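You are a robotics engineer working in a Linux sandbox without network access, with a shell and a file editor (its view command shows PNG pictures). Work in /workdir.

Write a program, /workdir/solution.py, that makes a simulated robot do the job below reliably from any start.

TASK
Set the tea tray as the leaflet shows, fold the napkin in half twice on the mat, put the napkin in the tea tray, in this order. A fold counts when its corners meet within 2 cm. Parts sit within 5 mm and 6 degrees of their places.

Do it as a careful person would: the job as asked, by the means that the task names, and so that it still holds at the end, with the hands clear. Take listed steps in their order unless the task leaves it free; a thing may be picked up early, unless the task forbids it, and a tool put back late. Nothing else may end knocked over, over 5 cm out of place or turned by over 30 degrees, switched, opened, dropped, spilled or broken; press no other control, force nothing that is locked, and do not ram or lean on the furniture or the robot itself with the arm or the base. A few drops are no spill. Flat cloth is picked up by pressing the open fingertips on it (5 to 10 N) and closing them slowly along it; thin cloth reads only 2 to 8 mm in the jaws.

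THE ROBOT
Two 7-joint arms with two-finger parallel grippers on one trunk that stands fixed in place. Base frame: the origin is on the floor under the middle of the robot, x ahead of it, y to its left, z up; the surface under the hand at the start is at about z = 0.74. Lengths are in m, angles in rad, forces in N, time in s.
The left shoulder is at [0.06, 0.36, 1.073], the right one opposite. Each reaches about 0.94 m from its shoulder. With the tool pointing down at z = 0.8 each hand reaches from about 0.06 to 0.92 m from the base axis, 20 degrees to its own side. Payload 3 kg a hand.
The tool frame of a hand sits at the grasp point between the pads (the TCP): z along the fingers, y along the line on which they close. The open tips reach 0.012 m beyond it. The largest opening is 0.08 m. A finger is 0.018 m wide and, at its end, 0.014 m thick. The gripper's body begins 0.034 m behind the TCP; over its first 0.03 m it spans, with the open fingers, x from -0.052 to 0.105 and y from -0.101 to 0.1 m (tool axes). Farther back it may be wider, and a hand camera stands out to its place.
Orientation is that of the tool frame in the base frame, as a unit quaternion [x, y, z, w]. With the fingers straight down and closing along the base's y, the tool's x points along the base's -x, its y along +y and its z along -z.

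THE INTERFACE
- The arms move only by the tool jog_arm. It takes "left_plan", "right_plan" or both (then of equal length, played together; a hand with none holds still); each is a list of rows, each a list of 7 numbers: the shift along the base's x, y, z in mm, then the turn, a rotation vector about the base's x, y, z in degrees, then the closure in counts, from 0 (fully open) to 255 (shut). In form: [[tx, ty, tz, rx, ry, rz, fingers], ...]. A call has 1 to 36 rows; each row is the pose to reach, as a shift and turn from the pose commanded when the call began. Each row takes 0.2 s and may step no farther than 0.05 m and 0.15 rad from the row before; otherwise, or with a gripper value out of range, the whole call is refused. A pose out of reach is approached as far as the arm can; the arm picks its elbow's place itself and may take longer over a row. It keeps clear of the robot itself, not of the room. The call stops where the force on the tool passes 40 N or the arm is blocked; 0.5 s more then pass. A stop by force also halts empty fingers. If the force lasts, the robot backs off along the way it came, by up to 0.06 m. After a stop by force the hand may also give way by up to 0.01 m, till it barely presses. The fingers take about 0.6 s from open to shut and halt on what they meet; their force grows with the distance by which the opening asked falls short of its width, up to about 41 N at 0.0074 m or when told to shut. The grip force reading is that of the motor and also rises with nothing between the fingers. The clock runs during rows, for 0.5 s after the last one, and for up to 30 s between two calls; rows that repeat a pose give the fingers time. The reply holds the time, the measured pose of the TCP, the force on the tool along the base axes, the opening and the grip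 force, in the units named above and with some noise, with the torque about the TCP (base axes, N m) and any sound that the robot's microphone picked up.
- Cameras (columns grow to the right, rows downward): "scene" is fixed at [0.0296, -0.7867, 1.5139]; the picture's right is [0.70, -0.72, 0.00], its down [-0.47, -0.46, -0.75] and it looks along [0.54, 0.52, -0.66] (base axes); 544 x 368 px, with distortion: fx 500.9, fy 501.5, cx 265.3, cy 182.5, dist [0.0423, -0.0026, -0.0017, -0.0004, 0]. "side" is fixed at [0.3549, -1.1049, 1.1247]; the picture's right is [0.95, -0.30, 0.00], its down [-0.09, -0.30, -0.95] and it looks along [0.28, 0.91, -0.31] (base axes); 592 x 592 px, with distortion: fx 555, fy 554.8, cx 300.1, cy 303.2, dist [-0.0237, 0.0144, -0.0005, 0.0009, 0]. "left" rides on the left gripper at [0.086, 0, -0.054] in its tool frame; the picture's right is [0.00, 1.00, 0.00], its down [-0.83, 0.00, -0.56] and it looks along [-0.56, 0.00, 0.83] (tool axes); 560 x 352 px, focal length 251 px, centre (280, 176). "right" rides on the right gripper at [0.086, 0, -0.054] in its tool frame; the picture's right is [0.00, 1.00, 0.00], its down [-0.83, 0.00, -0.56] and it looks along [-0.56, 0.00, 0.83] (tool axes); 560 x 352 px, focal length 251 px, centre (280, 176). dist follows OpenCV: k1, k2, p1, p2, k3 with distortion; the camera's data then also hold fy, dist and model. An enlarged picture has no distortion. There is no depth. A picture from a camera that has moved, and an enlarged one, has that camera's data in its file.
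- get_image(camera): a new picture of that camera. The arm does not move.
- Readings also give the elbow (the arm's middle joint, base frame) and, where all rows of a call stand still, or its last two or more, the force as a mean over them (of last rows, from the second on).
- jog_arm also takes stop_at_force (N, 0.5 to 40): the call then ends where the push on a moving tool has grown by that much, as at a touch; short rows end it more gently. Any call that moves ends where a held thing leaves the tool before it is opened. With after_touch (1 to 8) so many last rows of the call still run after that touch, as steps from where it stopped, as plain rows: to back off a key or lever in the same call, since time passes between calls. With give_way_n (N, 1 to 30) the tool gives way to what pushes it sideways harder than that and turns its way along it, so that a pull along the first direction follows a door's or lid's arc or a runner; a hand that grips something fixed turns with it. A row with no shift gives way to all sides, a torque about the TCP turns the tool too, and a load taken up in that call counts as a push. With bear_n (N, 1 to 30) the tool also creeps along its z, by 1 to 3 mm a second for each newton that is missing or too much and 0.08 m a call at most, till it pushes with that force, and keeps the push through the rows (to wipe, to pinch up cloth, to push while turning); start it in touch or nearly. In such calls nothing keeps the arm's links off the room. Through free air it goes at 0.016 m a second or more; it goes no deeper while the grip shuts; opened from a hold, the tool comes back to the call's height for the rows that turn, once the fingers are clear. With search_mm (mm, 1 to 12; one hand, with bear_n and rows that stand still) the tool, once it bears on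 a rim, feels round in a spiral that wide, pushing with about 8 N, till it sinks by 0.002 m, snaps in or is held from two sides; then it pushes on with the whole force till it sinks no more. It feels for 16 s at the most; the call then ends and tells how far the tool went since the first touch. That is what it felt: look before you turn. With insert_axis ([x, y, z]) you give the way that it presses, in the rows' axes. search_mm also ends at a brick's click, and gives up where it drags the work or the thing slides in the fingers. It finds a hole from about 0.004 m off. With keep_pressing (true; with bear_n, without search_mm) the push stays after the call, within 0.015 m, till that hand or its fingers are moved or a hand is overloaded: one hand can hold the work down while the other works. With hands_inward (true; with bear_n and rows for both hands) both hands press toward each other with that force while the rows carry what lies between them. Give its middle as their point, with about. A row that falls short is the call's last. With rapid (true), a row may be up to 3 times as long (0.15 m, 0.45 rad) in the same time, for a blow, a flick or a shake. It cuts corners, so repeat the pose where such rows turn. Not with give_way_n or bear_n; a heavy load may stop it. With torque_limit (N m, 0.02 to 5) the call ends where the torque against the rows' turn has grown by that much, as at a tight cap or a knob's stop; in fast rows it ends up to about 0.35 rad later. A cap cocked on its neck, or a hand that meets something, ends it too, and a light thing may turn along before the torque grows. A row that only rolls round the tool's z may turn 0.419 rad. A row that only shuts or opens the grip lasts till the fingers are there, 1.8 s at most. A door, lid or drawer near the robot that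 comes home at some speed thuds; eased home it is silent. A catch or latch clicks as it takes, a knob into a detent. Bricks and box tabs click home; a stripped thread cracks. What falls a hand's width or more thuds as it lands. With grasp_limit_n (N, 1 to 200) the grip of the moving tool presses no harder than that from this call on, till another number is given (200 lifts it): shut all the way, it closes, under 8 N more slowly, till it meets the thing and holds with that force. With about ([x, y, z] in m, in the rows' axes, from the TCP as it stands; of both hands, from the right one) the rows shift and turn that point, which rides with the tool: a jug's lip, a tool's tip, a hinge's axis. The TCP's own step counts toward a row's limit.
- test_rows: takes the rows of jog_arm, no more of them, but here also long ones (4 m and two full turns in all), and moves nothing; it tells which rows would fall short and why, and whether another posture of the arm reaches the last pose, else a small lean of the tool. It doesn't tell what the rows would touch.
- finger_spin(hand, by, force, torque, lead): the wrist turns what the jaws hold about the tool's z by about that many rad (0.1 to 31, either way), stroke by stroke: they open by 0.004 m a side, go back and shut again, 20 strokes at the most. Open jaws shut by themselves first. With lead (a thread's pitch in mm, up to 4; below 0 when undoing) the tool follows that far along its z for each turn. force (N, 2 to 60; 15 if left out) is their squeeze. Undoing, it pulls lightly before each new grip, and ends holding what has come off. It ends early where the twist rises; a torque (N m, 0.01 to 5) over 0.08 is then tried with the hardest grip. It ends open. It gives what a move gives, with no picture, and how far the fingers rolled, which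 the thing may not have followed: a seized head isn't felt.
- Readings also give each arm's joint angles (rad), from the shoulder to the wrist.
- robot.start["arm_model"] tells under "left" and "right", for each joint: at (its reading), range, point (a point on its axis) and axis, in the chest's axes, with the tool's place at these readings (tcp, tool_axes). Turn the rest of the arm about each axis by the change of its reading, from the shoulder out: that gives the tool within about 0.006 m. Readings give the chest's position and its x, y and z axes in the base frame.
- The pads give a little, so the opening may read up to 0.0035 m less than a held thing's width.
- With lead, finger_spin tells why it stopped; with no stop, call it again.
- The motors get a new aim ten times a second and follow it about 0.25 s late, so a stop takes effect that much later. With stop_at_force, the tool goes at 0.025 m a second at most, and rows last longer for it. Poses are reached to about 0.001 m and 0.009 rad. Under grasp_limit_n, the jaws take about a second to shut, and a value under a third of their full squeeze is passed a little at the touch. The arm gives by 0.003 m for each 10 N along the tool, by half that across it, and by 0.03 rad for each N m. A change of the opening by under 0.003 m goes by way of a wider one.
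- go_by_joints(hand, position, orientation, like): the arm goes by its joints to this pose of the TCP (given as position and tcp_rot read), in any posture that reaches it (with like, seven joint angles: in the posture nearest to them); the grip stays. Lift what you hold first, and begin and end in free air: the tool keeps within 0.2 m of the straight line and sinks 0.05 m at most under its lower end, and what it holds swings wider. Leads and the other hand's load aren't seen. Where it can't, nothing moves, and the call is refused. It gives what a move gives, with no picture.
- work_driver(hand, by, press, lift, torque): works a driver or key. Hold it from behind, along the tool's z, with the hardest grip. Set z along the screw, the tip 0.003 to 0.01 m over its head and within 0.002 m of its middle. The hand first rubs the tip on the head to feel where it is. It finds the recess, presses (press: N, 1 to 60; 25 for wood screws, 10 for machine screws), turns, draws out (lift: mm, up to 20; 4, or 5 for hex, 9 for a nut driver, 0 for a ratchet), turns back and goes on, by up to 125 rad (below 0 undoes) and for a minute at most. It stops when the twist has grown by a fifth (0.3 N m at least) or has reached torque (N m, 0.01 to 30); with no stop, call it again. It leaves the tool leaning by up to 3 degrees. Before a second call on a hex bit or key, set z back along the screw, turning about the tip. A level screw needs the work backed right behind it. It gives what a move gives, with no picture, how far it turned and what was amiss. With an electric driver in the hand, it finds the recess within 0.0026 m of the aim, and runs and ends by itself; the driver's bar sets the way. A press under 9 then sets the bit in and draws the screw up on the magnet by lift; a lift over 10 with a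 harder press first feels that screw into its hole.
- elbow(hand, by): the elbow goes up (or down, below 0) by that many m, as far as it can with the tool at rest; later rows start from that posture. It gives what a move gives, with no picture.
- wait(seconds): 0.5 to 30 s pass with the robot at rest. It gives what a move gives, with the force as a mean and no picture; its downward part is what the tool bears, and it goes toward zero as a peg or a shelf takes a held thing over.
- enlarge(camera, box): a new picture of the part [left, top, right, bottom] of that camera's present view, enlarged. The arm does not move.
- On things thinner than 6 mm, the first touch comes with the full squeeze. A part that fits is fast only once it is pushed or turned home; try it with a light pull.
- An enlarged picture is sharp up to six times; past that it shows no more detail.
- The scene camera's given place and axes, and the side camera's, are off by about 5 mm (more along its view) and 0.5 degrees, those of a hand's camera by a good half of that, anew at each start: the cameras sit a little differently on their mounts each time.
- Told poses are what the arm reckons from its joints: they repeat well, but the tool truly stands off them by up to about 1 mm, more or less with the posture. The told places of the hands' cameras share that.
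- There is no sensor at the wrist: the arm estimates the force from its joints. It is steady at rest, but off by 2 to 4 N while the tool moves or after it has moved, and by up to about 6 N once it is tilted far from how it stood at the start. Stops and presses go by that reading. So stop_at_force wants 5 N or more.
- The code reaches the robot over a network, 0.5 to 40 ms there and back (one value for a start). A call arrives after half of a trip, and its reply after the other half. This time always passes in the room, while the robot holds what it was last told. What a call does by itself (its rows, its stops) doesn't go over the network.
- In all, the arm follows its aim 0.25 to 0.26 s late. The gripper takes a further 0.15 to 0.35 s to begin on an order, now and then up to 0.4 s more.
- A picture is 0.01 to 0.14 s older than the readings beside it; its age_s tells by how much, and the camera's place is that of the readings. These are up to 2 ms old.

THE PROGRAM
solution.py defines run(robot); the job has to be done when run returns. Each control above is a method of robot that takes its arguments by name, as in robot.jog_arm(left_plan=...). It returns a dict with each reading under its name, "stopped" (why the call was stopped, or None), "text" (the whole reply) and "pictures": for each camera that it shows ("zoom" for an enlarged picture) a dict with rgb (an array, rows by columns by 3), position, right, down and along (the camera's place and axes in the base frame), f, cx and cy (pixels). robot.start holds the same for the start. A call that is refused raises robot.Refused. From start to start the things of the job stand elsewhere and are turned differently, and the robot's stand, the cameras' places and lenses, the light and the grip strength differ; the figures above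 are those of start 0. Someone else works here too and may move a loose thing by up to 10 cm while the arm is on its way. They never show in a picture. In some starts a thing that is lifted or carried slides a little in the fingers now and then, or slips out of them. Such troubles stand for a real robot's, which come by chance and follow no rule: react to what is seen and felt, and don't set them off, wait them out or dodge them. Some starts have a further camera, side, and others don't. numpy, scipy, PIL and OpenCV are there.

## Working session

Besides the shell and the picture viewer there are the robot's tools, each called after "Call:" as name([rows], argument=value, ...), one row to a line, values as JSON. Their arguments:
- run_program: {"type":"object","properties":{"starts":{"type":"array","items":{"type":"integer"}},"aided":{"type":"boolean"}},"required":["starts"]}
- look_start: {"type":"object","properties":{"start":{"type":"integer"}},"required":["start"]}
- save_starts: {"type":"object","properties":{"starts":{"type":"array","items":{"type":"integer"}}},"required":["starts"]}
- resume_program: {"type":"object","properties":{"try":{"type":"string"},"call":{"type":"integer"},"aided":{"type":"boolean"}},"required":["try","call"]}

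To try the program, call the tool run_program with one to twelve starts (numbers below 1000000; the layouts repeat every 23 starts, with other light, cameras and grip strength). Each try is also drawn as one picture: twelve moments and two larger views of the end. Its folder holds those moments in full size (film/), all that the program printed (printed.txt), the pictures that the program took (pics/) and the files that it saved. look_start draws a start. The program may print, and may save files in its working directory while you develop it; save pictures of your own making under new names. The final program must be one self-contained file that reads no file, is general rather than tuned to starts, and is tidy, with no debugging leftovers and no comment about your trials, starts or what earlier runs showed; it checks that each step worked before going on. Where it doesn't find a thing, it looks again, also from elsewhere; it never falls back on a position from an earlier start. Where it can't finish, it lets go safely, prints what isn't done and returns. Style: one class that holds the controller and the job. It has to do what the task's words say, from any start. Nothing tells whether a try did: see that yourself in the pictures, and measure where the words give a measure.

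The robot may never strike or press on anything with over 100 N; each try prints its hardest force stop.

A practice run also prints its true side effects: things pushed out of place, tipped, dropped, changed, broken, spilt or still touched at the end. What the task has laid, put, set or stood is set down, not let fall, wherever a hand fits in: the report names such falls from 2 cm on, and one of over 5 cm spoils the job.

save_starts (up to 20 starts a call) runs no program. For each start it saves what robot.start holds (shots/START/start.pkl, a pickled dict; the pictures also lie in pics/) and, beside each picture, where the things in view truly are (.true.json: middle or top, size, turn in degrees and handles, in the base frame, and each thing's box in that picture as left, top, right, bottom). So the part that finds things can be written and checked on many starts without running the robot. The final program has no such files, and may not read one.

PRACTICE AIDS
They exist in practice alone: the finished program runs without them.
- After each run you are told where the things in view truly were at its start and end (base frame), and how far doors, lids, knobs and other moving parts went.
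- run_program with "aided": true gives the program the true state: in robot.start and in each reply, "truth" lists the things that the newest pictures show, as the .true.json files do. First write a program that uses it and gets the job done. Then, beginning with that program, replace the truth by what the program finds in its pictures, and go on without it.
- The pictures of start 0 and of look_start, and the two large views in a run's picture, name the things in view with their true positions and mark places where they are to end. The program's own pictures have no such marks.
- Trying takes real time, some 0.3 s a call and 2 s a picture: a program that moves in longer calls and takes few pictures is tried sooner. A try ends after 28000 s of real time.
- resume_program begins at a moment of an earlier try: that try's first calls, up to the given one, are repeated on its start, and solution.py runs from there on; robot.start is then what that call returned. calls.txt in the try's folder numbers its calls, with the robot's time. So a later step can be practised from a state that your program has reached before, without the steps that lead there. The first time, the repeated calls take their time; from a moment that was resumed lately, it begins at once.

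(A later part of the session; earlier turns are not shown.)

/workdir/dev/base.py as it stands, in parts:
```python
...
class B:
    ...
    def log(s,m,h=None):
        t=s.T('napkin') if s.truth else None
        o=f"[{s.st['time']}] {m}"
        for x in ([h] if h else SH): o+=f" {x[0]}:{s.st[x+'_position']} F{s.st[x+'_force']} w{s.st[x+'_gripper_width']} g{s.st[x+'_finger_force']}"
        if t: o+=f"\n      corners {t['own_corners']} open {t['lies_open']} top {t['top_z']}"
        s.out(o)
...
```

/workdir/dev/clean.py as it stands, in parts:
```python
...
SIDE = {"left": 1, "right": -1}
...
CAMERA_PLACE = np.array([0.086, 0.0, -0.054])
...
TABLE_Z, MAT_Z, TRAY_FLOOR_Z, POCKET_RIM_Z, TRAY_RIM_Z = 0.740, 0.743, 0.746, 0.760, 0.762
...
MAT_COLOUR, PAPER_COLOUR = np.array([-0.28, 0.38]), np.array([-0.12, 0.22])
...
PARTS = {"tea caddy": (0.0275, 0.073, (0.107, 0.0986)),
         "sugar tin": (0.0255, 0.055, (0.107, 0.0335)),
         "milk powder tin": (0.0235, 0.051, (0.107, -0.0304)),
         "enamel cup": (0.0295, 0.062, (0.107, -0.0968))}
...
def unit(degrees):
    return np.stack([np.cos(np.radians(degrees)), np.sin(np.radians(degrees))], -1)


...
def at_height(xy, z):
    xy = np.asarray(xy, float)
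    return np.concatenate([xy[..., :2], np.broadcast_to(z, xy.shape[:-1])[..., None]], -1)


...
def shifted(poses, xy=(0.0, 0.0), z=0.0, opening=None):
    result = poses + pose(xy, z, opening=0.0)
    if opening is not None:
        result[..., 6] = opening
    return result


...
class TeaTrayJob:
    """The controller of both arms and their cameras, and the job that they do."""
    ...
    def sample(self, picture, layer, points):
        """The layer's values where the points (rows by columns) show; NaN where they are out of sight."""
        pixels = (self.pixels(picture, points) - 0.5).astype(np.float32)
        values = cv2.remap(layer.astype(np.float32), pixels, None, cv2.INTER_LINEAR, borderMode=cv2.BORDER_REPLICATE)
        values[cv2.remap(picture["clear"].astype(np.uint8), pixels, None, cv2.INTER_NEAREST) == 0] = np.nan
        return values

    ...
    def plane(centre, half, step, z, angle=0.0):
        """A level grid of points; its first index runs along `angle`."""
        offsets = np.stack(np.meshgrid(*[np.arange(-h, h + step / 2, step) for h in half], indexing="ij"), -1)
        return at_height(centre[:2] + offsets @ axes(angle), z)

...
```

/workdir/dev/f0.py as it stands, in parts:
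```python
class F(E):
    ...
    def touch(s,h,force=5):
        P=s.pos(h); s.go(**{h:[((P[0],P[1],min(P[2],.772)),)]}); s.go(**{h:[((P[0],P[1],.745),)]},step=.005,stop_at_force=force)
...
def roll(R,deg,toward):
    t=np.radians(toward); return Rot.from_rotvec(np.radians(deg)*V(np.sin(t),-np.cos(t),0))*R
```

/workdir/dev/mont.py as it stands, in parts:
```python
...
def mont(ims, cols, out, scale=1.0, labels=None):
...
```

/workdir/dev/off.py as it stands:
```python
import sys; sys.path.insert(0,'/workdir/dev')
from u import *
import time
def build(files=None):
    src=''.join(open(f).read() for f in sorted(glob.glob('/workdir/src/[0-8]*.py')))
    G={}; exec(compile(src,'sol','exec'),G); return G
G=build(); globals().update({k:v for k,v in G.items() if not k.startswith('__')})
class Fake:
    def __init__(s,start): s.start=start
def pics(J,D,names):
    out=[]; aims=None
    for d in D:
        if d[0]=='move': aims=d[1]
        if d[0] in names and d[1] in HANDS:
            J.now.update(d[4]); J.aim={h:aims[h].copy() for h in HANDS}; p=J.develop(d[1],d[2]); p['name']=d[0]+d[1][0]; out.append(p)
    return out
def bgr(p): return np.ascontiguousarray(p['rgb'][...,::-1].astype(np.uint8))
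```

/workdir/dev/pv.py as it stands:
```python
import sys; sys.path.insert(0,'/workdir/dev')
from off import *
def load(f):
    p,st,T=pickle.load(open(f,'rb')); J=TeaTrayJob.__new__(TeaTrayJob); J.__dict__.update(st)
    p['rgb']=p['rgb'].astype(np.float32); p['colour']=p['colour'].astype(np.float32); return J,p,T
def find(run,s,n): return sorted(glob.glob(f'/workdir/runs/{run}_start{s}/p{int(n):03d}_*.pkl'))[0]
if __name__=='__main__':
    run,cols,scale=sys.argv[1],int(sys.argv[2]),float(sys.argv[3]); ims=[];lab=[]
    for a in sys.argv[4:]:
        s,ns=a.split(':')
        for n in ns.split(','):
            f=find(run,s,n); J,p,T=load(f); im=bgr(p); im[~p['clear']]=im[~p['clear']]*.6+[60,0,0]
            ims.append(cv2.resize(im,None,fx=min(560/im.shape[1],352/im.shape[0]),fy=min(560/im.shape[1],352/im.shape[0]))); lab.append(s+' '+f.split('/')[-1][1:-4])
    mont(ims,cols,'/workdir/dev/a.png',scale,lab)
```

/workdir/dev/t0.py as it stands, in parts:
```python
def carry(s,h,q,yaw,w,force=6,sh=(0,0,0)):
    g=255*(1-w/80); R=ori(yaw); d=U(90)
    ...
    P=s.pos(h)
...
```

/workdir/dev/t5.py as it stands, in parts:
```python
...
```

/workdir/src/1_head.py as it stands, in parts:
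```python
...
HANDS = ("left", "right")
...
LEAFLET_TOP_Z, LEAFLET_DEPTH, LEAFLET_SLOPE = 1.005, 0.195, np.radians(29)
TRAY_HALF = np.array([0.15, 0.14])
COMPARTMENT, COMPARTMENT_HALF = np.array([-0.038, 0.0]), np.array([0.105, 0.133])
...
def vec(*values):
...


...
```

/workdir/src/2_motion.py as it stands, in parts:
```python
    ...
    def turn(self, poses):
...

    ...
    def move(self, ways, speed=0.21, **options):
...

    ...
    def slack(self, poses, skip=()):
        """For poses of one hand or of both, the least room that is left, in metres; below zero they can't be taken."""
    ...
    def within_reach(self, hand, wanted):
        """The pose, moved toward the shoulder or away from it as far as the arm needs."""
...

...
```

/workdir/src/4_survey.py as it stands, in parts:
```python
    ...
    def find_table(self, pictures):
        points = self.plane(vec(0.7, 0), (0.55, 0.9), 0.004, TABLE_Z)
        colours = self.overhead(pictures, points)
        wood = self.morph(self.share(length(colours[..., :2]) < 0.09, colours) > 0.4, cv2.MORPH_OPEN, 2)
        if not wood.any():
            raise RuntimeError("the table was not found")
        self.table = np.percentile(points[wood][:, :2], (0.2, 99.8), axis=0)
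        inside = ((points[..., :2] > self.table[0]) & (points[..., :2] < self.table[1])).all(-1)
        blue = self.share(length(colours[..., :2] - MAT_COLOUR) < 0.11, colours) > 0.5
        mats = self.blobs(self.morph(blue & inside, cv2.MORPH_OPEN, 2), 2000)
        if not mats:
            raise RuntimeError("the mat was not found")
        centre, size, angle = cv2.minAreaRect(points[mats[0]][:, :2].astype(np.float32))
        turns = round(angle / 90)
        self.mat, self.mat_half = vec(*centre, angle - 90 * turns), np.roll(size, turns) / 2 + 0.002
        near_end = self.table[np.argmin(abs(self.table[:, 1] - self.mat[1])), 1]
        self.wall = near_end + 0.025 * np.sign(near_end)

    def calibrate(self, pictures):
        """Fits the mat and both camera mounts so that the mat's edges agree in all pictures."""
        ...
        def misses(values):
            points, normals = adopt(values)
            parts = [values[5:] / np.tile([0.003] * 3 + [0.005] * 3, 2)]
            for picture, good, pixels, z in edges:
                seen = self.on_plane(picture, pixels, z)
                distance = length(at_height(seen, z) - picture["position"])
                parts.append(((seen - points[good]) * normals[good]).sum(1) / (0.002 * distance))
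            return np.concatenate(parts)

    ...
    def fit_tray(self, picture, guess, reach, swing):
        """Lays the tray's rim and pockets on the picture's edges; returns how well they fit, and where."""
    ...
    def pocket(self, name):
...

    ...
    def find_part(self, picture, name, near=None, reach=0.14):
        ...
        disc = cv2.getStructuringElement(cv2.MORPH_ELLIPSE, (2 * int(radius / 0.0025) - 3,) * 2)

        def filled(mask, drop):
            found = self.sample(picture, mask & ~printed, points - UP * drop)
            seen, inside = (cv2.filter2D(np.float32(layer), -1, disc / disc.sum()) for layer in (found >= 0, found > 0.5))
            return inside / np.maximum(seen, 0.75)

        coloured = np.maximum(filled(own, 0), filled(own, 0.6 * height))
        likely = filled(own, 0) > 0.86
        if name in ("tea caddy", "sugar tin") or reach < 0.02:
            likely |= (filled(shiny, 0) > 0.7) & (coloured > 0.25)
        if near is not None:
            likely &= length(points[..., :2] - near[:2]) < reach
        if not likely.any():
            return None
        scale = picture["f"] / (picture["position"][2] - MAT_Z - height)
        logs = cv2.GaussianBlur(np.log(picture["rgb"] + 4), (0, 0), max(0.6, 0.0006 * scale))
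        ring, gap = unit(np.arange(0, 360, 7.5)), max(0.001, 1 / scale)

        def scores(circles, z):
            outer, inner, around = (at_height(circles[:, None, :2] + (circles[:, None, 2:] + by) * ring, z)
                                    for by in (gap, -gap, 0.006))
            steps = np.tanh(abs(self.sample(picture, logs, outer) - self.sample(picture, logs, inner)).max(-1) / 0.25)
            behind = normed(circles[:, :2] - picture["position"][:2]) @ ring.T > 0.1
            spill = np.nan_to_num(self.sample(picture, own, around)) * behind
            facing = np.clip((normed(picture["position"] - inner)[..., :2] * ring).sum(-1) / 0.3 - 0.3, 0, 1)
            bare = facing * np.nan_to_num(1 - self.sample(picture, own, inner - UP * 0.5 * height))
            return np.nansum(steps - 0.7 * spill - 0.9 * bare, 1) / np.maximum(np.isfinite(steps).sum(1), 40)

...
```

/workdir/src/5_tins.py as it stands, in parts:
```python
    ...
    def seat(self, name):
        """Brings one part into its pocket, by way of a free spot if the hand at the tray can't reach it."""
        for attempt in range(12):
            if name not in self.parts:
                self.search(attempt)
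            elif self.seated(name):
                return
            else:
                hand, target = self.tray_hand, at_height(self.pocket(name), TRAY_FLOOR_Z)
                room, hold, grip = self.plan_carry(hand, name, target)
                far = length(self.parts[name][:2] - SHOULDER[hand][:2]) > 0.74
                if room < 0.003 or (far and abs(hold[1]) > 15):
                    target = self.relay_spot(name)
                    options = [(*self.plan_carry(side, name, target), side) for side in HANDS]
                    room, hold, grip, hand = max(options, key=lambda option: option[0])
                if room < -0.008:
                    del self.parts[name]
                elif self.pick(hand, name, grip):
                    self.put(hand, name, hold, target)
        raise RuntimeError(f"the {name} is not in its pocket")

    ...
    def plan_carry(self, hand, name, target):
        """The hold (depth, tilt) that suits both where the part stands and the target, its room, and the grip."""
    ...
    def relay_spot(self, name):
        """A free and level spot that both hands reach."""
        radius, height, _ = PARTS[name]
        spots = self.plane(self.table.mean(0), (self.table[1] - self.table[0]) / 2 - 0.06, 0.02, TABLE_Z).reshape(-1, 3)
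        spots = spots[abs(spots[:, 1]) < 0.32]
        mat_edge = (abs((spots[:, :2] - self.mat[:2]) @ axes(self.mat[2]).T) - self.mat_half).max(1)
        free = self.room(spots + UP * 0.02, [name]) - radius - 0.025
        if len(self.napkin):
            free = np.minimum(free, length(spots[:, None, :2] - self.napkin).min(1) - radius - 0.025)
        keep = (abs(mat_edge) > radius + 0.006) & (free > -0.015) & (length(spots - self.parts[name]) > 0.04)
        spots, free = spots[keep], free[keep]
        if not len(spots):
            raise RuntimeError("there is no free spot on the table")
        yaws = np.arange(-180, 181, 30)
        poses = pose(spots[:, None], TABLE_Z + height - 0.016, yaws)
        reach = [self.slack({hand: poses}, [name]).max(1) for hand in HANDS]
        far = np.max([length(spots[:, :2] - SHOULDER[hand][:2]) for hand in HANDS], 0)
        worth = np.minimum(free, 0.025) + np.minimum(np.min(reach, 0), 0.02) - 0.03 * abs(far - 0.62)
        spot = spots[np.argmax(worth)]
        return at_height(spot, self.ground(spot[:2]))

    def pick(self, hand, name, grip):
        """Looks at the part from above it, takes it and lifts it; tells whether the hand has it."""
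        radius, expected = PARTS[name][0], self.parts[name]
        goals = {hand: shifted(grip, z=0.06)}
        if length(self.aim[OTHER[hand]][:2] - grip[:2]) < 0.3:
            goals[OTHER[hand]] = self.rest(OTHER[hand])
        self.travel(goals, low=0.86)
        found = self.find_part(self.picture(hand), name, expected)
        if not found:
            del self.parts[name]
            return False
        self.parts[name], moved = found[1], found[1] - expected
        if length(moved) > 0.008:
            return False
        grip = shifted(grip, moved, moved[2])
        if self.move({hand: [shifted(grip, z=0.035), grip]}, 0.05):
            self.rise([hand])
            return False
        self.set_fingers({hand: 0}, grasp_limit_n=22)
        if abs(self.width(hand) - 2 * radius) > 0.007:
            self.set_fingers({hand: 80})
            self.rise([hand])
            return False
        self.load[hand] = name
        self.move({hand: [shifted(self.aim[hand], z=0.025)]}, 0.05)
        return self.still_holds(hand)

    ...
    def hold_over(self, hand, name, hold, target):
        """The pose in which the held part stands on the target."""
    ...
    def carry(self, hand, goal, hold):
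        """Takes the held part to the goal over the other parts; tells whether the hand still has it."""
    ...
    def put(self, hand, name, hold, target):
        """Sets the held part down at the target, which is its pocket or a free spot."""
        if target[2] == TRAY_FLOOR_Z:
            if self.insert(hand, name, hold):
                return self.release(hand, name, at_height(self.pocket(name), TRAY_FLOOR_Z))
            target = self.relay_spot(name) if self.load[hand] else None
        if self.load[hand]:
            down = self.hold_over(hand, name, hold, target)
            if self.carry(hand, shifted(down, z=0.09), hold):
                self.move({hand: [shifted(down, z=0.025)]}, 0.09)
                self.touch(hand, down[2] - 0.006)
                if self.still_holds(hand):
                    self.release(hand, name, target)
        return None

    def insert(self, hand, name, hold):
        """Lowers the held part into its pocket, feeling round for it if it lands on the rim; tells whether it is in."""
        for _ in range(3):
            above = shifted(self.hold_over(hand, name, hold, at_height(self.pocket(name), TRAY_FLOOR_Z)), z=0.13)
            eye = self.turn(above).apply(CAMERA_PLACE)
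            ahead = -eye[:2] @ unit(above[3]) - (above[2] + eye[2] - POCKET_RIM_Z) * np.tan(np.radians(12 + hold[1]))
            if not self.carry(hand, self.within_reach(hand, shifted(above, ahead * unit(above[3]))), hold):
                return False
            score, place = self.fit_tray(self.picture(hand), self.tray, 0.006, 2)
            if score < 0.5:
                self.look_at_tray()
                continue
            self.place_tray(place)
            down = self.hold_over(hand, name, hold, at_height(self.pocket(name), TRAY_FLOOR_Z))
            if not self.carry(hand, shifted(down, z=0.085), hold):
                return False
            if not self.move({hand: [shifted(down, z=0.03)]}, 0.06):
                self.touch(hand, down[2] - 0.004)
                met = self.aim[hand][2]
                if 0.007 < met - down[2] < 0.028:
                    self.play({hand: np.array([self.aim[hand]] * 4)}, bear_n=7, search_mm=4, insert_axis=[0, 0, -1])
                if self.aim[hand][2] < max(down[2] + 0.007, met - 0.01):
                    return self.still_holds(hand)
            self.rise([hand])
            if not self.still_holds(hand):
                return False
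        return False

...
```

View /workdir/dev/a.png

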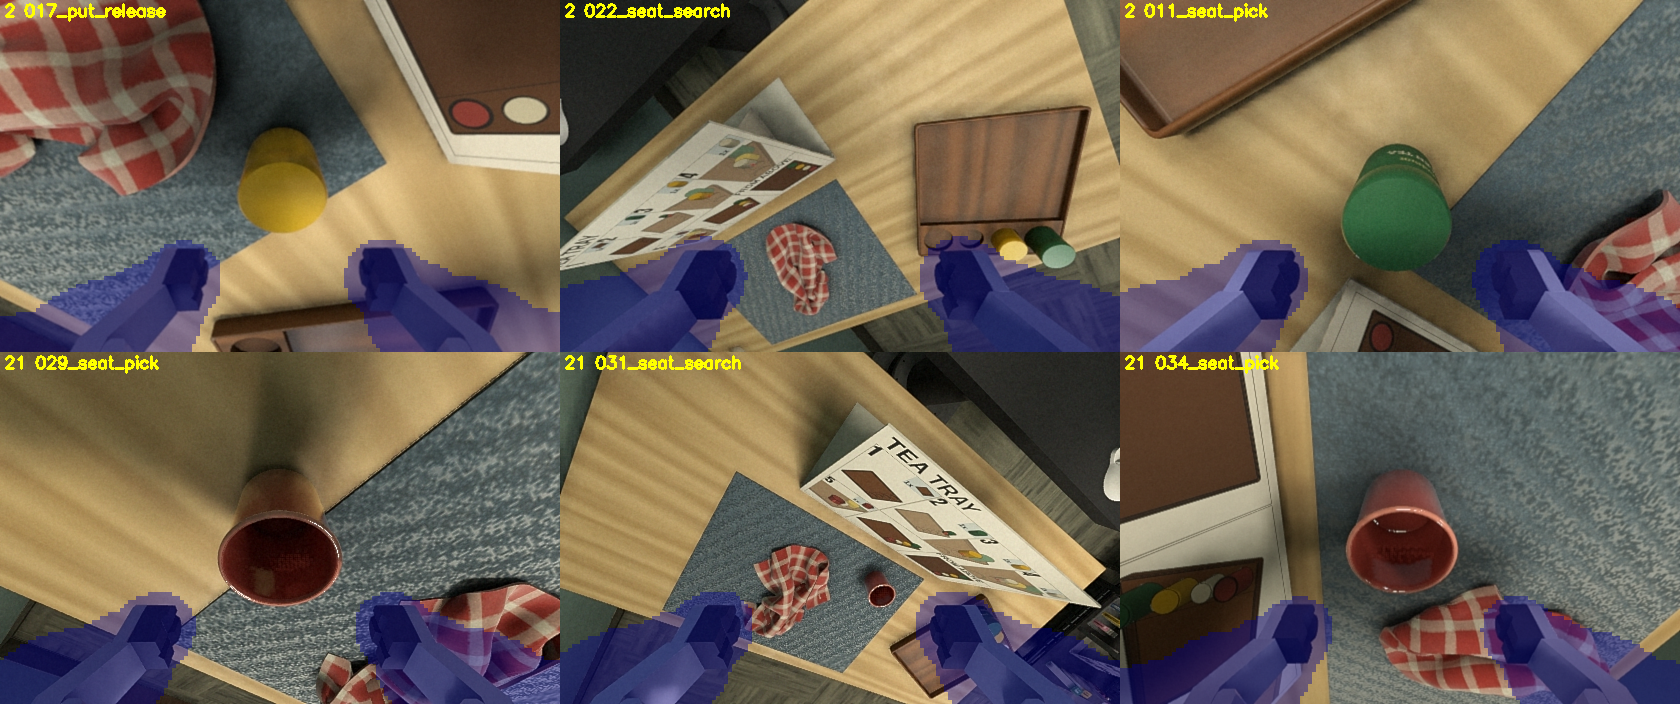

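```bash
cd /workdir; python3 - <<'E'
s=open('src/4_survey.py').read()
s=s.replace('''        centre, size, angle = cv2.minAreaRect(points[mats[0]][:, :2].astype(np.float32))
''','''        centre, size, angle = cv2.minAreaRect(points[mats[0]][:, :2].astype(np.float32))
''')
s=s.replace('''            parts = [values[5:] / np.tile([0.003] * 3 + [0.005] * 3, 2)]
''','''            parts = [values[5:] / np.tile([0.003] * 3 + [0.005] * 3, 2), (self.mat_half - MAT_HALF) / 0.0002]
''')
open('src/4_survey.py','w').write(s)
s=open('src/1_head.py').read()
s=s.replace("TRAY_HALF = np.array([0.15, 0.14])","MAT_HALF, TRAY_HALF = np.array([0.185, 0.25]), np.array([0.15, 0.14])")
open('src/1_head.py','w').write(s)
E
cd dev; cat > t6.py <<'E'
from pv import *
from multiprocessing import Pool
def one(d):
    fs=sorted(glob.glob(d+'/p*.pkl')); P=[load(f) for f in fs[:8]]; J=P[-1][0]; pics=[p for _,p,_ in P]
    J.mount={h:np.zeros(6) for h in HANDS}; J.find_table(pics[:4]); J.calibrate(pics); T=P[-1][2]
    o=f"{d[-11:]} mat {np.round(1000*(J.mat[:2]-T['matT']['top'][:2]),1) if 'matT' in T else ''} {np.round(1000*J.mat_half,1)} "
    E=[]
    for f in fs[8:]:
        K,p,T=load(f); held=K.load[p['hand']]
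        if held and ('put' in f):
            old=K.fit_tray(p,K.tray,.006,2)[1]; K.mount=J.mount; sc,pl=K.fit_tray(p,K.tray,0.006,2); t=T['tea tray']
            if sc<.5: continue
            tool=p['tool'][:2,:2]; tcp=vec(*K.now[p['hand']+'_position']); tin=vec(*T[held]['centre'])
            E.append(np.r_[(old[:2]-t['centre'][:2])@tool,(pl[:2]-t['centre'][:2])@tool,(tin-tcp)[:2]@tool]*1000)
    return o+(f"old {np.round(np.mean(E,0)[:2],1)} new {np.round(np.mean(E,0)[2:4],1)} sd {np.round(np.std(E,0)[2:4],1)} tin {np.round(np.mean(E,0)[4:],1)} sd {np.round(np.std(E,0)[4:],1)}" if E else '')
if __name__=='__main__':
    for l in Pool(2).map(one,sorted(glob.glob('/workdir/runs/043_start*'))+['/workdir/runs/048_start2','/workdir/runs/048_start7','/workdir/runs/048_start21']): print(l)
E
python3 t6.py; python3 t5.py 048 2:21:2 2:31:2; python3 - <<'E'
import sys; sys.path.insert(0,'/workdir/dev')
from pv import *
J,p,T=load(find('048',2,21)); cv2.imwrite('/workdir/dev/a.png',np.vstack([cv2.imread('/workdir/dev/a.png')[:,:1120],np.hstack([bgr(p),bgr(load(find('048',2,31))[1])])]))
E
```

```text
043_start11 mat [-1.7 -0.3] [184.5 249.1] old [0.6 0.3] new [0.5 0.3] sd [0.7 0.8] tin [-3.1  0. ] sd [2.  0.1]
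043_start14 mat [-0.3 -1. ] [185.  250.1] old [1.5 1. ] new [1.5 1. ] sd [0.7 0.2] tin [-1.5 -0.6] sd [1.5 0.4]
043_start17 mat [-0.7  2. ] [184.5 249.3] old [2.7 1.3] new [3.9 0.8] sd [0. 0.] tin [-3.  -0.4] sd [0. 0.]
043_start18 mat [0.4 0.6] [185.3 250.1] old [ 0.5 -0.5] new [ 0.4 -0.5] sd [0.6 0.9] tin [-1.5 -0.1] sd [1.  0.3]
/043_start2 mat [-0.5 -0.7] [184.4 249.1] old [-0.1  1.3] new [0.1 1.3] sd [0.8 0. ] tin [-2.1 -0.4] sd [1.7 0.4]
043_start20 mat [-0.1  0.1] [184.4 249.3] old [-0.6  0.5] new [-0.3  0.6] sd [0.4 0.7] tin [0.2 0.1] sd [0.7 0.3]
043_start21 mat [1.5 0.7] [186.3 251.2] 
/043_start3 mat [-0. -0.] [185.1 250.1] old [ 1.  -0.3] new [ 0.7 -0.6] sd [0.5 0.9] tin [-1.9  0.4] sd [1.6 0.4]
/043_start4 mat [-2.5  2.5] [183.2 247.4] old [ 1.2 -1.5] new [ 1.5 -1.5] sd [1.4 1. ] tin [-1. -0.] sd [0.3 0.2]
/043_start7 mat [-0.5 -0.8] [185.  250.2] 
/043_start8 mat [ 1.2 -1.3] [185.7 251.1] old [-0.3  0.7] new [-0.9  1.1] sd [0.9 0.5] tin [ 1.6 -0.1] sd [2.  0.1]
/043_start9 mat [0.9 0.6] [185.4 250.4] old [ 0.3 -1.5] new [ 0.3 -1.5] sd [0.6 0.6] tin [0.4 0.1] sd [1.4 0.2]
/048_start2 mat [-0.5 -1. ] [184.6 248.9] old [0.6 1.5] new [0.7 1.5] sd [0.5 0.7] tin [-2.8 -0.3] sd [1.1 0.3]
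/048_start7 mat [-0.4 -0.6] [185.  250.3] old [-0.5  1. ] new [-0.5  1. ] sd [0.4 0.3] tin [-0.1  0.5] sd [1.1 0.1]
048_start21 mat [0.8 0.2] [185.2 250.1] old [1.7 0.4] new [1.6 0.4] sd [0.8 0.2] tin [-1.6  0.4] sd [0.9 0.1]
```

View /workdir/dev/a.png

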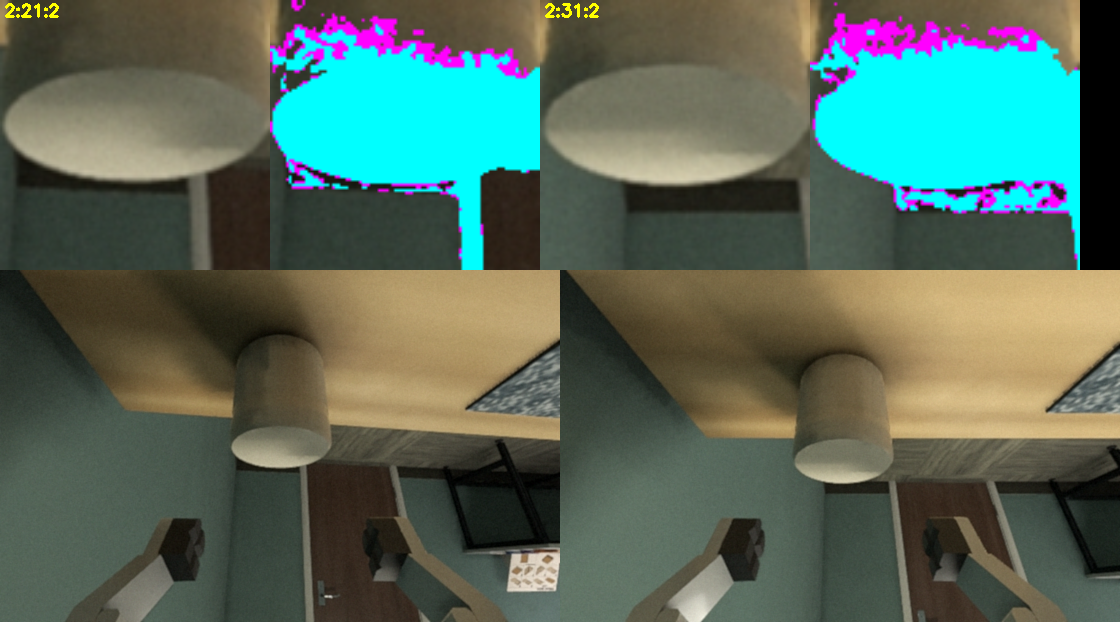

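```bash
cd /workdir; python3 - <<'E'
s=open('src/4_survey.py').read()
s=s.replace('''        likely = filled(own, 0) > 0.86
        if name in ("tea caddy", "sugar tin") or reach < 0.02:
''','''        likely, matt = filled(own, 0) > 0.86, name in ("tea caddy", "sugar tin")
        if matt or reach < 0.02:
''').replace("- 0.9 * bare, 1)","- 0.9 * matt * bare, 1)")
s=s.replace("self.mat, self.mat_half = vec(*centre, angle - 90 * turns), np.roll(size, turns) / 2 + 0.002","self.mat, self.mat_half = vec(*centre, angle - 90 * turns), np.roll(size, turns) / 2 + 0.002")
open('src/4_survey.py','w').write(s)
s=open('src/5_tins.py').read()
s=s.replace('''                if room < 0.003 or (far and abs(hold[1]) > 15):
''','''                if room < 0.003 or (far and abs(hold[1]) > 15) or self.parts[name][1] * SIDE[hand] < -0.26:
''')
s=s.replace('''                    options = [(*self.plan_carry(side, name, target), side) for side in HANDS]
''','''                    options = [(*self.plan_carry(side, name, target), side) for side in HANDS
                               if self.parts[name][1] * SIDE[side] > -0.26]
''')
s=s.replace("spots = spots[abs(spots[:, 1]) < 0.32]","spots = spots[abs(spots[:, 1]) < 0.23]")
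s=s.replace('''    def pick(self, hand, name, grip):''','''    def sight(self, hand, grip, above, z, angle):
        """A pose above the grip from which the camera sees the place under it, at height z, at that angle to the tool."""
        high, tilt = shifted(grip, z=above), grip[4:6] @ unit(grip[3])
        eye = self.turn(high).apply(CAMERA_PLACE)
        ahead = -eye[:2] @ unit(grip[3]) - (high[2] + eye[2] - z) * np.tan(np.radians(angle + tilt))
        shares = np.linspace(0, 1, 9)
        options = shifted(high, shares[:, None] * ahead * unit(grip[3]))
        return self.within_reach(hand, options[np.argmax(np.minimum(self.slack({hand: options}), 0.008) + 0.01 * shares)])

    def pick(self, hand, name, grip):''')
s=s.replace('''        radius, expected = PARTS[name][0], self.parts[name]
        goals = {hand: shifted(grip, z=0.06)}
''','''        (radius, height, _), expected = PARTS[name], self.parts[name]
        goals = {hand: self.sight(hand, grip, 0.1, expected[2] + height, 16)}
''')
s=s.replace('''        if self.move({hand: [shifted(grip, z=0.035), grip]}, 0.05):
''','''        if self.move({hand: [shifted(grip, z=0.075), shifted(grip, z=0.04)]}, 0.12) or self.move({hand: [grip]}, 0.05):
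''')
s=s.replace('''            above = shifted(self.hold_over(hand, name, hold, at_height(self.pocket(name), TRAY_FLOOR_Z)), z=0.13)
            eye = self.turn(above).apply(CAMERA_PLACE)
            ahead = -eye[:2] @ unit(above[3]) - (above[2] + eye[2] - POCKET_RIM_Z) * np.tan(np.radians(12 + hold[1]))
            if not self.carry(hand, self.within_reach(hand, shifted(above, ahead * unit(above[3]))), hold):
''','''            down = self.hold_over(hand, name, hold, at_height(self.pocket(name), TRAY_FLOOR_Z))
            if not self.carry(hand, self.sight(hand, down, 0.13, POCKET_RIM_Z, 12), hold):
''')
s=s.replace('''                self.move({hand: [shifted(down, z=0.025)]}, 0.09)
                self.touch(hand, down[2] - 0.006)
''','''                if not self.move({hand: [shifted(down, z=0.025)]}, 0.09):
                    self.touch(hand, down[2] - 0.006)
''')
open('src/5_tins.py','w').write(s)
E
cat dev/f0.py | head -150
```

```text
class F(E):
    def ang(s,v): return np.degrees(np.arctan2(v[1],v[0]))
    def pin2(s,L,R,width=44,force=6,rows=6):
        g=int(255*(1-width/80)); A={'left':L,'right':R}
        s.go(**{h:[((a[0][0],a[0][1],max(.86,s.pos(h)[2])),a[1],g),((a[0][0],a[0][1],.80),)] for h,a in A.items()})
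        for h,a in A.items():
            s.go(**{h:[((a[0][0],a[0][1],.769),)]})
            s.go(**{h:[((a[0][0],a[0][1],.745),)]},step=.005,stop_at_force=force)
            P,Q=s.pos(h),s.rot(h); sh=V(*a[2]) if len(a)>2 else V(0,0,0)
            s.play({h:[(P+sh*min(1,(i+1)/rows),Q,min(255,g+(255-g)*(i+1)/rows)) for i in range(rows+3)]},bear_n=force)
        s.log('pinched')
    def spread(s,h,w=44,force=4,shift=(0,0,0),rows=6):
        P=s.pos(h); s.go(**{h:[((P[0],P[1],.745),)]},step=.005,stop_at_force=5)
        P,Q=s.pos(h),s.rot(h); g=255*(1-w/80)
        s.play({h:[(P+V(*shift)*min(1,(i+1)/rows),Q,255+(g-255)*min(1,(i+1)/rows)) for i in range(rows+2)]},bear_n=force)
        s.log('spread',h)
    def rise(s,hs=('left','right'),dz=.08):
        s.go(**{h:[(s.pos(h)+[0,0,dz],)] for h in hs},step=.025)
    def look(s,name):
        m=s.m; a,b=s.pos('left'),s.pos('right')
        s.go(left=[((a[0],a[1],max(a[2],.9)),),((.5,.42,1.05),ori(-45))],right=[((b[0],b[1],max(b[2],.9)),),((m[0]-.02,m[1]-.12,1.05),ori(0,-20,0),0)])
        p=s.zoom('right',s.box(m,.19,.25)); s.save(p,name); s.log(name,'right'); return p
    def touch(s,h,force=5):
        P=s.pos(h); s.go(**{h:[((P[0],P[1],min(P[2],.772)),)]}); s.go(**{h:[((P[0],P[1],.745),)]},step=.005,stop_at_force=force)
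    def slide(s,L,R,force=4,g=200):
        A={h:a for h,a in (('left',L),('right',R)) if a}
        s.go(**{h:[((a[0][0],a[0][1],max(.86,s.pos(h)[2])),a[1],g),((a[0][0],a[0][1],.80),)] for h,a in A.items()})
        for h in A: s.touch(h)
        s.play({h:[(s.pos(h)+V(*a[2])*min(1,i/8),s.rot(h),g) for i in range(1,10)] for h,a in A.items()},bear_n=force)
        s.log('slid'); s.rise(tuple(A))
    def close(s,h,g,sh,force=6,rows=8):
        P,Q=s.pos(h),s.rot(h)
        s.play({h:[(P+V(*sh)*min(1,(i+1)/rows),Q,min(255,g+(255-g)*(i+1)/rows)) for i in range(rows+2)]},bear_n=force)
def roll(R,deg,toward):
    t=np.radians(toward); return Rot.from_rotvec(np.radians(deg)*V(np.sin(t),-np.cos(t),0))*R
```

```bash
cd /workdir; wc -l dev/base.py dev/f1.py dev/f2.py dev/t0.py dev/k0.py; N=$(wc -l < dev/base.py); tail -n +$((N+1)) runs/009_start9/solution.py | cut -c1-220 | tail -62
```

```text
  162 dev/base.py
   29 dev/f1.py
   21 dev/f2.py
   16 dev/t0.py
   57 dev/k0.py
  285 total
    p=look('tri'); C=s.C()
    i=1 if C[1,0]>C[3,0] else 3
    s.go(right=[((.5,-.35,1.1),ori(0))])
    s.corner('left',2,p,.04,44)
    s.corner('right',i,p,.04,46,near=90)
    a,b=s.pos('left'),s.pos('right'); x=m[0]+.15
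    s.smooth(left=[(a+[0,0,.05],),((x,m[1]+.11,1.09),ori(-110))],right=[(b+[0,0,.05],),((x,m[1]-.11,1.09),ori(110))])
    s.go(left=[((x,m[1]+.2,1.09),)],right=[((x,m[1]-.2,1.09),)],step=.005,stop_at_force=5)
    s.log('stretched')
    s.save(s.zoom('scene',s.box([x,m[1],.9],.1,.25,.15)),'hang')
    a,b=s.pos('left'),s.pos('right'); a[1]-=.008; b[1]+=.008
    s.smooth(left=[((x+.02,a[1],1.02),),((x-.28,a[1],.762),)],right=[((x+.02,b[1],1.02),),((x-.28,b[1],.762),)])
    park()
    p=look('flat'); C=s.C()
    far=sorted(np.argsort(-C[:,0])[:2],key=lambda i:-C[i,1])
    e=C[far[0]]-C[far[1]]; e[2]=0; e/=np.linalg.norm(e); nrm=V(-e[1],e[0],0); ang=np.degrees(np.arctan2(e[1],e[0]))-90
    s.go(right=[((.5,-.35,1.1),ori(0))])
    for h,i,sg in(('left',far[0],1),('right',far[1],-1)):
        for w in (30,38,46):
            q=C[i]-e*sg*.018+nrm*(w/2000+.014)
            if s.pin(h,q,ori(ang-90*sg),w,shift=nrm*w/2000): break
            s.go(**{h:[(s.pos(h)+[0,0,.05],)]})
        s.save(s.pic(h),'grip')
    a,b=s.pos('left'),s.pos('right'); d=np.linalg.norm(a-b)/2; y=m[1]
    def two(*w,**k): s.smooth(left=[((x,y+d,z),ori(-90)) for x,z in w],right=[((x,y-d,z),ori(90)) for x,z in w],**k)
    two((a[0]-.03,.85),(m[0]+.13,1.07),hold=5)
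    s.save(s.zoom('scene',s.box([m[0]+.13,m[1],.9],.1,.25,.15)),'hang')
    two((m[0]+.13,1.01),(m[0]-.05,.89))
    s.save(s.pic('left'),'half'); s.log('half'); C=s.C(); x=C[C[:,2]<.76,0].mean()
    two((x-.09,.86),(x-.03,.81),(x-.04,.765))
    s.log('landed')
    park()
    look('fold1')
```

```bash
cd /workdir; for r in 010 016 017 018; do echo "== $r"; awk '/^def run/{p=1} p' runs/${r}_start9/solution.py | tail -24 | cut -c1-230; done
```

```text
== 010
def run(robot):
    s=E(robot); m=s.m
    C=s.C()
    s.edge(C[2],C[1],w=40,along=.025,rim=.02); s.d=.125
    s.two((.45,.85),(m[0]+.15,1.08),hold=3)
    s.two((m[0]+.17,1.02),(m[0]-.11,.757))
    s.unpin((-.018,0,0)); s.park(); s.look('flat')
    C=s.C(); far=sorted(np.argsort(-C[:,0])[:2],key=lambda i:-C[i,1])
    s.edge(C[far[0]],C[far[1]])
    s.two((m[0]+.08,.85),(m[0]+.13,1.07),hold=5)
    s.two((m[0]+.13,1.01),(m[0]-.05,.89))
    s.save(s.pic('left'),'half'); s.log('half'); s.save(s.zoom('scene',s.box(m,.2,.25,.05)),'half'); C=s.C(); x=C[C[:,2]<.76,0].mean()
    s.two((x-.10,.86),(x-.04,.81),(x-.05,.758))
    s.log('landed')
    s.unpin((.018,0,0))
    s.park()
    s.look('fold1')
== 016
    d=.135
    two=lambda *w,**k: s.smooth(left=[((x,m[1]+d,z),ori(-135)) for x,z in w],right=[((x,m[1]-d,z),ori(135)) for x,z in w],**k)
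    two((.60,.85),(.45,1.05),(.30,1.09),hold=3)
    s.log('hang'); s.save(s.zoom('scene',s.box([.3,.1,.9],.1,.18,.18)),'hang')
    two((.40,1.0),(.66,.765))
    s.spread('left',56); s.spread('right',56); s.rise()
    s.look('flat')
    C=s.C(); o=np.argsort(C[:,0]); near=sorted(o[:2],key=lambda i:-C[i,1]); far=sorted(o[2:],key=lambda i:-C[i,1])
    Q=[]
    for n,f,sg in zip(near,far,(1,-1)):
        e=C[f]-C[n]; e[2]=0; e/=np.linalg.norm(e); a=s.ang(e)
        Q.append((C[n]+.16*e+.022*U(a-90*sg),ori(a-90*sg)))
    s.go(right=[((.5,-.2,1.0),ori(90))],left=[((.5,.35,1.0),ori(-90))])
    s.pin2(*Q,width=48)
    s.d=np.linalg.norm(s.pos('left')-s.pos('right'))/2
    x=s.pos('left')[0]
    s.two((x,.85),(x-.06,.94),hold=3)
    s.log('hang'); s.save(s.zoom('scene',s.box([x-.06,.1,.85],.1,.18,.12)),'hang'); s.save(s.pic('left'),'hang')
    s.two((x+.02,.87),(x+.14,.765),speed=.08)
    s.log('landed'); s.save(s.pic('left'),'land')
    s.play({h:[(s.pos(h),s.rot(h),255-i*20) for i in range(1,7)] for h in SH})
    s.save(s.pic('left'),'open')
    s.rise()
    s.look('fold1')
== 017
    s.pin2((A-.02*U(95)-(w/2000-.002)*U(5),ori(-85),-w/2000*U(5)),(Bc+.02*U(84)-(w/2000-.002)*U(-6),ori(84),-w/2000*U(-6)),width=w)
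    s.d=.145
    s.two((.58,.85),(.45,1.05),(.30,1.09),hold=3)
    s.log('hang'); s.save(s.zoom('scene',s.box([.3,.1,.9],.1,.18,.18)),'hang')
    s.two((.38,1.0),(.64,.765))
    s.spread('left',w,shift=(w/2000,0,0)); s.spread('right',w,shift=(w/2000,0,0)); s.rise()
    s.look('flat')
    C=s.C(); o=np.argsort(C[:,0]); near=sorted(o[:2],key=lambda i:-C[i,1]); far=sorted(o[2:],key=lambda i:-C[i,1])
    Q=[]
    for n,f,sg in zip(near,far,(1,-1)):
        e=C[f]-C[n]; e[2]=0; e/=np.linalg.norm(e); a=s.ang(e)
        Q.append((C[n]+.16*e+.022*U(a-90*sg),ori(a-90*sg)))
    s.go(right=[((.5,-.2,1.0),ori(90))],left=[((.5,.35,1.0),ori(-90))])
    s.pin2(*Q,width=62)
    s.d=.142
    x=s.pos('left')[0]
    s.two((x,.88),(x-.02,.93),(x-.10,.93),hold=3)
    s.log('hang'); s.save(s.zoom('scene',s.box([x-.1,.1,.85],.1,.18,.12)),'hang'); s.save(s.pic('left'),'hang')
    s.two((x-.02,.87),(x+.10,.765),speed=.08)
    s.log('landed'); s.save(s.pic('left'),'land')
    s.play({h:[(s.pos(h),s.rot(h),255-i*20) for i in range(1,7)] for h in SH})
    s.save(s.pic('left'),'open')
    s.rise()
    s.look('fold1')
== 018
def run(robot):
    s=F(robot); m=s.m
    s.go(right=[((.5,-.2,1.0),ori(90))],left=[((.5,.35,1.0),ori(-90))])
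    s.slide(((.51,.24),ori(-90),(-.033,-.014,0)),((.505,-.03),ori(90),(-.005,-.014,0)))
    s.look('slid')
    C=s.C(); y=C[:,1].mean()
    s.go(right=[((.5,-.3,1.0),ori(45))],left=[((.55,.2,1.0),ori(0))])
    s.pin('left',(.585,y),ori(0),76,force=7,rows=10)
    s.save(s.pic('left'),'pinch')
    s.smooth(left=[((.57,y,.85),),((.53,y,1.0),ori(0,25,0))],speed=.08,hold=3)
    s.log('hang'); s.save(s.zoom('scene',s.box([.53,y,.87],.15,.15,.13)),'hang'); s.save(s.pic('left'),'hang')
    s.smooth(left=[((.55,y+.03,.93),),((.58,y+.2,.77),ori(0,10,0))],speed=.08)
    s.log('landed'); s.save(s.pic('left'),'land')
    s.fingers('left',120); s.rise(('left',))
    s.look('fold2')
```

```bash
cd /workdir; grep -n "def save" -A4 dev/base.py | cut -c1-200; grep -n "def corner" -A16 dev/base.py | cut -c1-220; grep -n "def pin" -A9 dev/base.py | cut -c1-200; ls runs/0{08,09,10,16,17,18,25,29,41}_start*/*.pkl | sed 's/runs.//' | tr '\n' ' '; for r in 029 041; do echo "== $r"; awk '/^def run/{p=1} p' runs/${r}_start9/solution.py | tail -20 | cut -c1-230; done
```

```text
70:    def save(s,p,name=''):
71-        im=cv2.cvtColor(np.ascontiguousarray(p['rgb']),cv2.COLOR_RGB2BGR)
72-        t=s.T('napkin') if s.truth else None
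73-        if t:
74-            for i,q in enumerate(proj(p,t['own_corners'])):
102:    def corner(s,h,i,p,inset=.03,width=30,near=None):
103-        C=np.array(s.T('napkin')['own_corners']); f,a=s.exposed(p,C[i]); d=V(np.cos(np.radians(a)),np.sin(np.radians(a)))
104-        yaw=wrap(a,near if near is not None else (-90 if h=='left' else 90),180)
105-        s.out('corner',i,f,a,yaw)
106-        s.go(**{h:[((C[i,0],C[i,1],.95),ori(yaw))]})
107-        for k in range(3):
108-            s.pinch(h,C[i,:2]+d*(inset+k*.008),ori(yaw),width=width+8*k)
109-            if s.st[h+'_gripper_width']>.0008: return True
110-            s.save(s.pic(h),'miss')
111-            s.go(**{h:[(s.pos(h)+[0,0,.05],)]})
112-def wrap(a,c,per=360): return (a-c+per/2)%per-per/2+c
113-def U(a): return V(np.cos(np.radians(a)),np.sin(np.radians(a)),0)
114-class B2(B):
115-    def C(s): return np.array(s.T('napkin')['own_corners'])
116-    def smooth(s,speed=.1,hold=0,**kw):
117-        ways={h:kw.pop(h) for h in('left','right') if h in kw}; K={}
118-        for h,w in ways.items():
85:    def pinch(s,h,p,R,width=40,force=6):
86-        g=int(255*(1-width/80))
87-        s.go(**{h:[((p[0],p[1],.84),R,g),((p[0],p[1],.765),)]})
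88-        s.go(**{h:[((p[0],p[1],.745),)]},step=.005,stop_at_force=force)
89-        s.log('down',h)
90-        P,Q=s.pos(h),s.rot(h)
91-        s.play({h:[(P,Q,min(255,g+(255-g)*(i+1)/6)) for i in range(9)]},bear_n=force)
92-        s.log('pinched',h)
93-    def rect(s,p,c,half,z=.744,res=.001):
94-        xs=c[0]+half[0]-np.arange(int(2*half[0]/res))*res; ys=c[1]+half[1]-np.arange(int(2*half[1]/res))*res
--
131:    def pin(s,h,p,R,width=44,force=6,shift=(0,0,0),rows=6):
132-        g=int(255*(1-width/80))
133-        s.go(**{h:[((p[0],p[1],max(.84,min(.9,s.pos(h)[2]))),R,g),((p[0],p[1],.767),)]})
134-        s.go(**{h:[((p[0],p[1],.745),)]},step=.005,stop_at_force=force)
135-        P,Q=s.pos(h),s.rot(h)
136-        s.play({h:[(P+V(*shift)*min(1,(i+1)/rows),Q,min(255,g+(255-g)*(i+1)/rows)) for i in range(rows+3)]},bear_n=force)
137-        s.log('pinched',h)
138-        return s.st[h+'_gripper_width']>.0008
139-class E(B2):
140-    m=V(.52,.095,.743)
008_start12/v00_top.pkl 008_start12/v01_lay.pkl 008_start12/v02_hang.pkl 008_start12/v03_tri.pkl 008_start12/v04_miss.pkl 008_start12/v05_lifted.pkl 008_start15/v00_top.pkl 008_start15/v01_lay.pkl 008_start15/v02_miss.pkl 008_start15/v03_hang.pkl 008_start15/v04_tri.pkl 008_start15/v05_miss.pkl 008_start15/v06_miss.pkl 008_start15/v07_lifted.pkl 008_start6/v00_top.pkl 008_start6/v01_lay.pkl 008_start6/v02_hang.pkl 008_start6/v03_tri.pkl 008_start6/v04_miss.pkl 008_start6/v05_lifted.pkl 008_start9/v00_top.pkl 008_start9/v01_lay.pkl 008_start9/v02_hang.pkl 008_start9/v03_tri.pkl 008_start9/v04_miss.pkl 008_start9/v05_lifted.pkl 009_start12/v00_top.pkl 009_start12/v01_lay.pkl 009_start12/v02_tri.pkl 009_start12/v03_miss.pkl 009_start12/v04_miss.pkl 009_start12/v05_hang.pkl 009_start12/v06_flat.pkl 009_start12/v07_grip.pkl 009_start12/v08_grip.pkl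 009_start12/v09_hang.pkl 009_start12/v10_half.pkl 009_start12/v11_fold1.pkl 009_start15/v00_top.pkl 009_start15/v01_lay.pkl 009_start15/v02_tri.pkl 009_start15/v03_miss.pkl 009_start15/v04_miss.pkl 009_start15/v05_miss.pkl 009_start15/v06_hang.pkl 009_start15/v07_flat.pkl 009_start15/v08_grip.pkl 009_start6/v00_top.pkl 009_start6/v01_lay.pkl 009_start6/v02_tri.pkl 009_start6/v03_hang.pkl 009_start6/v04_flat.pkl 009_start6/v05_grip.pkl 009_start9/v00_top.pkl 009_start9/v01_lay.pkl 009_start9/v02_tri.pkl 009_start9/v03_miss.pkl 009_start9/v04_hang.pkl 009_start9/v05_flat.pkl 009_start9/v06_grip.pkl 009_start9/v07_grip.pkl 009_start9/v08_hang.pkl 009_start9/v09_half.pkl 009_start9/v10_fold1.pkl 010_start9/v00_grip.pkl 010_start9/v01_grip.pkl 010_start9/v02_flat.pkl 010_start9/v03_grip.pkl 010_start9/v04_grip.pkl 010_start9/v05_half.pkl 010_start9/v06_half.pkl 010_start9/v07_fold1.pkl 016_start9/v00_hang.pkl 016_start9/v01_flat.pkl 016_start9/v02_hang.pkl 016_start9/v03_hang.pkl 016_start9/v04_land.pkl 016_start9/v05_open.pkl 016_start9/v06_fold1.pkl 017_start9/v00_hang.pkl 017_start9/v01_flat.pkl 017_start9/v02_hang.pkl 017_start9/v03_hang.pkl 017_start9/v04_land.pkl 017_start9/v05_open.pkl 017_start9/v06_fold1.pkl 018_start9/v00_slid.pkl 018_start9/v01_pinch.pkl 018_start9/v02_hang.pkl 018_start9/v03_hang.pkl 018_start9/v04_land.pkl 018_start9/v05_fold2.pkl 025_start9/v00_slid.pkl 025_start9/v01_down.pkl 025_start9/v02_pinched.pkl 025_start9/v03_hang.pkl 025_start9/v04_landed.pkl 025_start9/v05_fold2.pkl 029_start9/v00_down.pkl 029_start9/v01_pinched.pkl 029_start9/v02_hang.pkl 029_start9/v03_landed.pkl 029_start9/v04_fold2.pkl 041_start9/v00_down.pkl 041_start9/v01_grip.pkl 041_start9/v02_hang.pkl 041_start9/v03_hang.pkl 041_start9/v04_moved.pkl == 029
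    s=F(robot); m=s.m
    a=2.4; RL,RR=ori(-180+a,-14,a),ori(180+a,22,a); W={'left':44,'right':44}; G={h:255*(1-W[h]/80) for h in W}
    def shots(n):
        s.log(n); s.save(s.pic('right'),n)
    s.go(right=[((.42,-.1,.95),ori(90),G['right']),((.42,0,.92),RR),((.455,.084,.85),)],left=[((.6,.35,1.0),ori(-90),G['left']),((.6,.35,1.0),RL),((.65,.091,.87),)])
    xl,xr=.616,.4625
    s.go(left=[((xl,.091,.79),)],right=[((xr,.084,.79),)])
    for h in SH: s.touch(h,6)
    shots('down')
    s.play({h:[(s.pos(h),s.rot(h),min(255,G[h]+(255-G[h])*i/7)) for i in range(1,10)] for h in SH},bear_n=7,insert_axis=[0,0,-1])
    shots('pinched')
    if min(s.st[h+'_gripper_width'] for h in SH)<.0008 or s.st['stopped']: return
    y=.088; 
    def two(*w,**k): s.smooth(left=[((xl,y,z),RL) for y,z in w],right=[((xr,y-.006,z),RR) for y,z in w],**k)
    two((y,.90),(y-.02,.94),(y-.10,.94),speed=.07,hold=3); shots('hang')
    two((y-.04,.89),(y+.09,.785),(y+.14,.77),speed=.07); shots('landed')
    s.play({h:[(s.pos(h)+[0,.002*i,0],s.rot(h),255-i*20) for i in range(1,7)] for h in SH})
    s.rise()
    s.go(left=[((.6,.35,.95),ori(-90))],right=[((.45,.05,.95),ori(90))])
    s.look('fold2')
== 041
def run(robot):
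    s=F(robot); m=s.m
    s.pic('right'); s.go(right=[((.45,-.3,1.0),ori(45))])
    carry(s,'left',(.54,.238),2,36,sh=(0,-.018,0))
    s.look('moved')
```

```bash
cd /workdir/dev; sed -n 75,80p base.py | cut -c1-200; cat > oldp.py <<'E'
from pv import *
def old(f):
    d=pickle.load(open('/workdir/runs/'+f+'.pkl','rb')); raw,t=(d[0],d[1]) if isinstance(d,(tuple,list)) else (d,None)
    J=TeaTrayJob.__new__(TeaTrayJob); J.mount={h:np.zeros(6) for h in HANDS}; J.leaflet=vec(5,5,0,.2); J.tray=None;J.parts={}
    rgb=np.asarray(raw['rgb'],np.float32); logs=np.log(cv2.GaussianBlur(rgb,(0,0),.9)+4)
    col=np.dstack([logs[...,0]-logs[...,1],logs[...,2]-logs[...,1],logs[...,1]])
    m=col[col[...,0]<0.0]; mm=np.median(m[m[:,1]>np.percentile(m[:,1],50)],0); wood=mm-[*MAT_COLOUR,-.9]
    p=dict(hand='left',tool=np.eye(3),position=vec(*raw['position']),axes=np.array([raw['right'],raw['down'],raw['along']]).T,f=raw['f'],centre=vec(raw['cx'],raw['cy']),rgb=rgb,colour=col-wood,clear=np.ones(rgb.shape[:2],bool))
    return J,p,t
if __name__=='__main__':
    ims=[];lab=[]
    for f in sys.argv[1:]:
        J,p,t=old(f); c=np.mean(t['own_corners'],0); P=J.plane(c,(.24,.27),.0012,.745)[::-1,::-1]
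        im=np.nan_to_num(J.sample(p,p['rgb'],P))[...,::-1].astype(np.uint8); ims.append(np.ascontiguousarray(im)); lab.append(f); print(p['rgb'].shape,round(p['f']),p['position'])
    mont(ims,4,'a.png',.93,lab)
E
python3 oldp.py 009_start12/v00_top 009_start12/v01_lay 009_start12/v02_tri 009_start12/v06_flat 009_start15/v07_flat 009_start6/v04_flat 009_start9/v05_flat 010_start9/v02_flat 016_start9/v01_flat 017_start9/v01_flat 017_start9/v06_fold1 029_start9/v04_fold2 | head -3
```

```text
                cv2.circle(im,(int(q[0]),int(q[1])),5,(0,255,0),1); cv2.putText(im,str(i),(int(q[0])+5,int(q[1])-5),0,.5,(0,255,0),1)
        cv2.imwrite(f'v{s.n:02d}_{name}.png',im); import pickle; pickle.dump((p,s.truth,{k:v for k,v in s.st.items() if k not in('pictures',)}),open(f'v{s.n:02d}_{name}.pkl','wb')); s.n+=1
    def log(s,m,h=None):
        t=s.T('napkin') if s.truth else None
        o=f"[{s.st['time']}] {m}"
        for x in ([h] if h else SH): o+=f" {x[0]}:{s.st[x+'_position']} F{s.st[x+'_force']} w{s.st[x+'_gripper_width']} g{s.st[x+'_finger_force']}"Traceback (most recent call last):
  File "/workdir/dev/oldp.py", line 13, in <module>
    J,p,t=old(f); c=np.mean(t['own_corners'],0); P=J.plane(c,(.24,.27),.0012,.745)[::-1,::-1]
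                            ~^^^^^^^^^^^^^^^
TypeError: list indices must be integers or slices, not str
```

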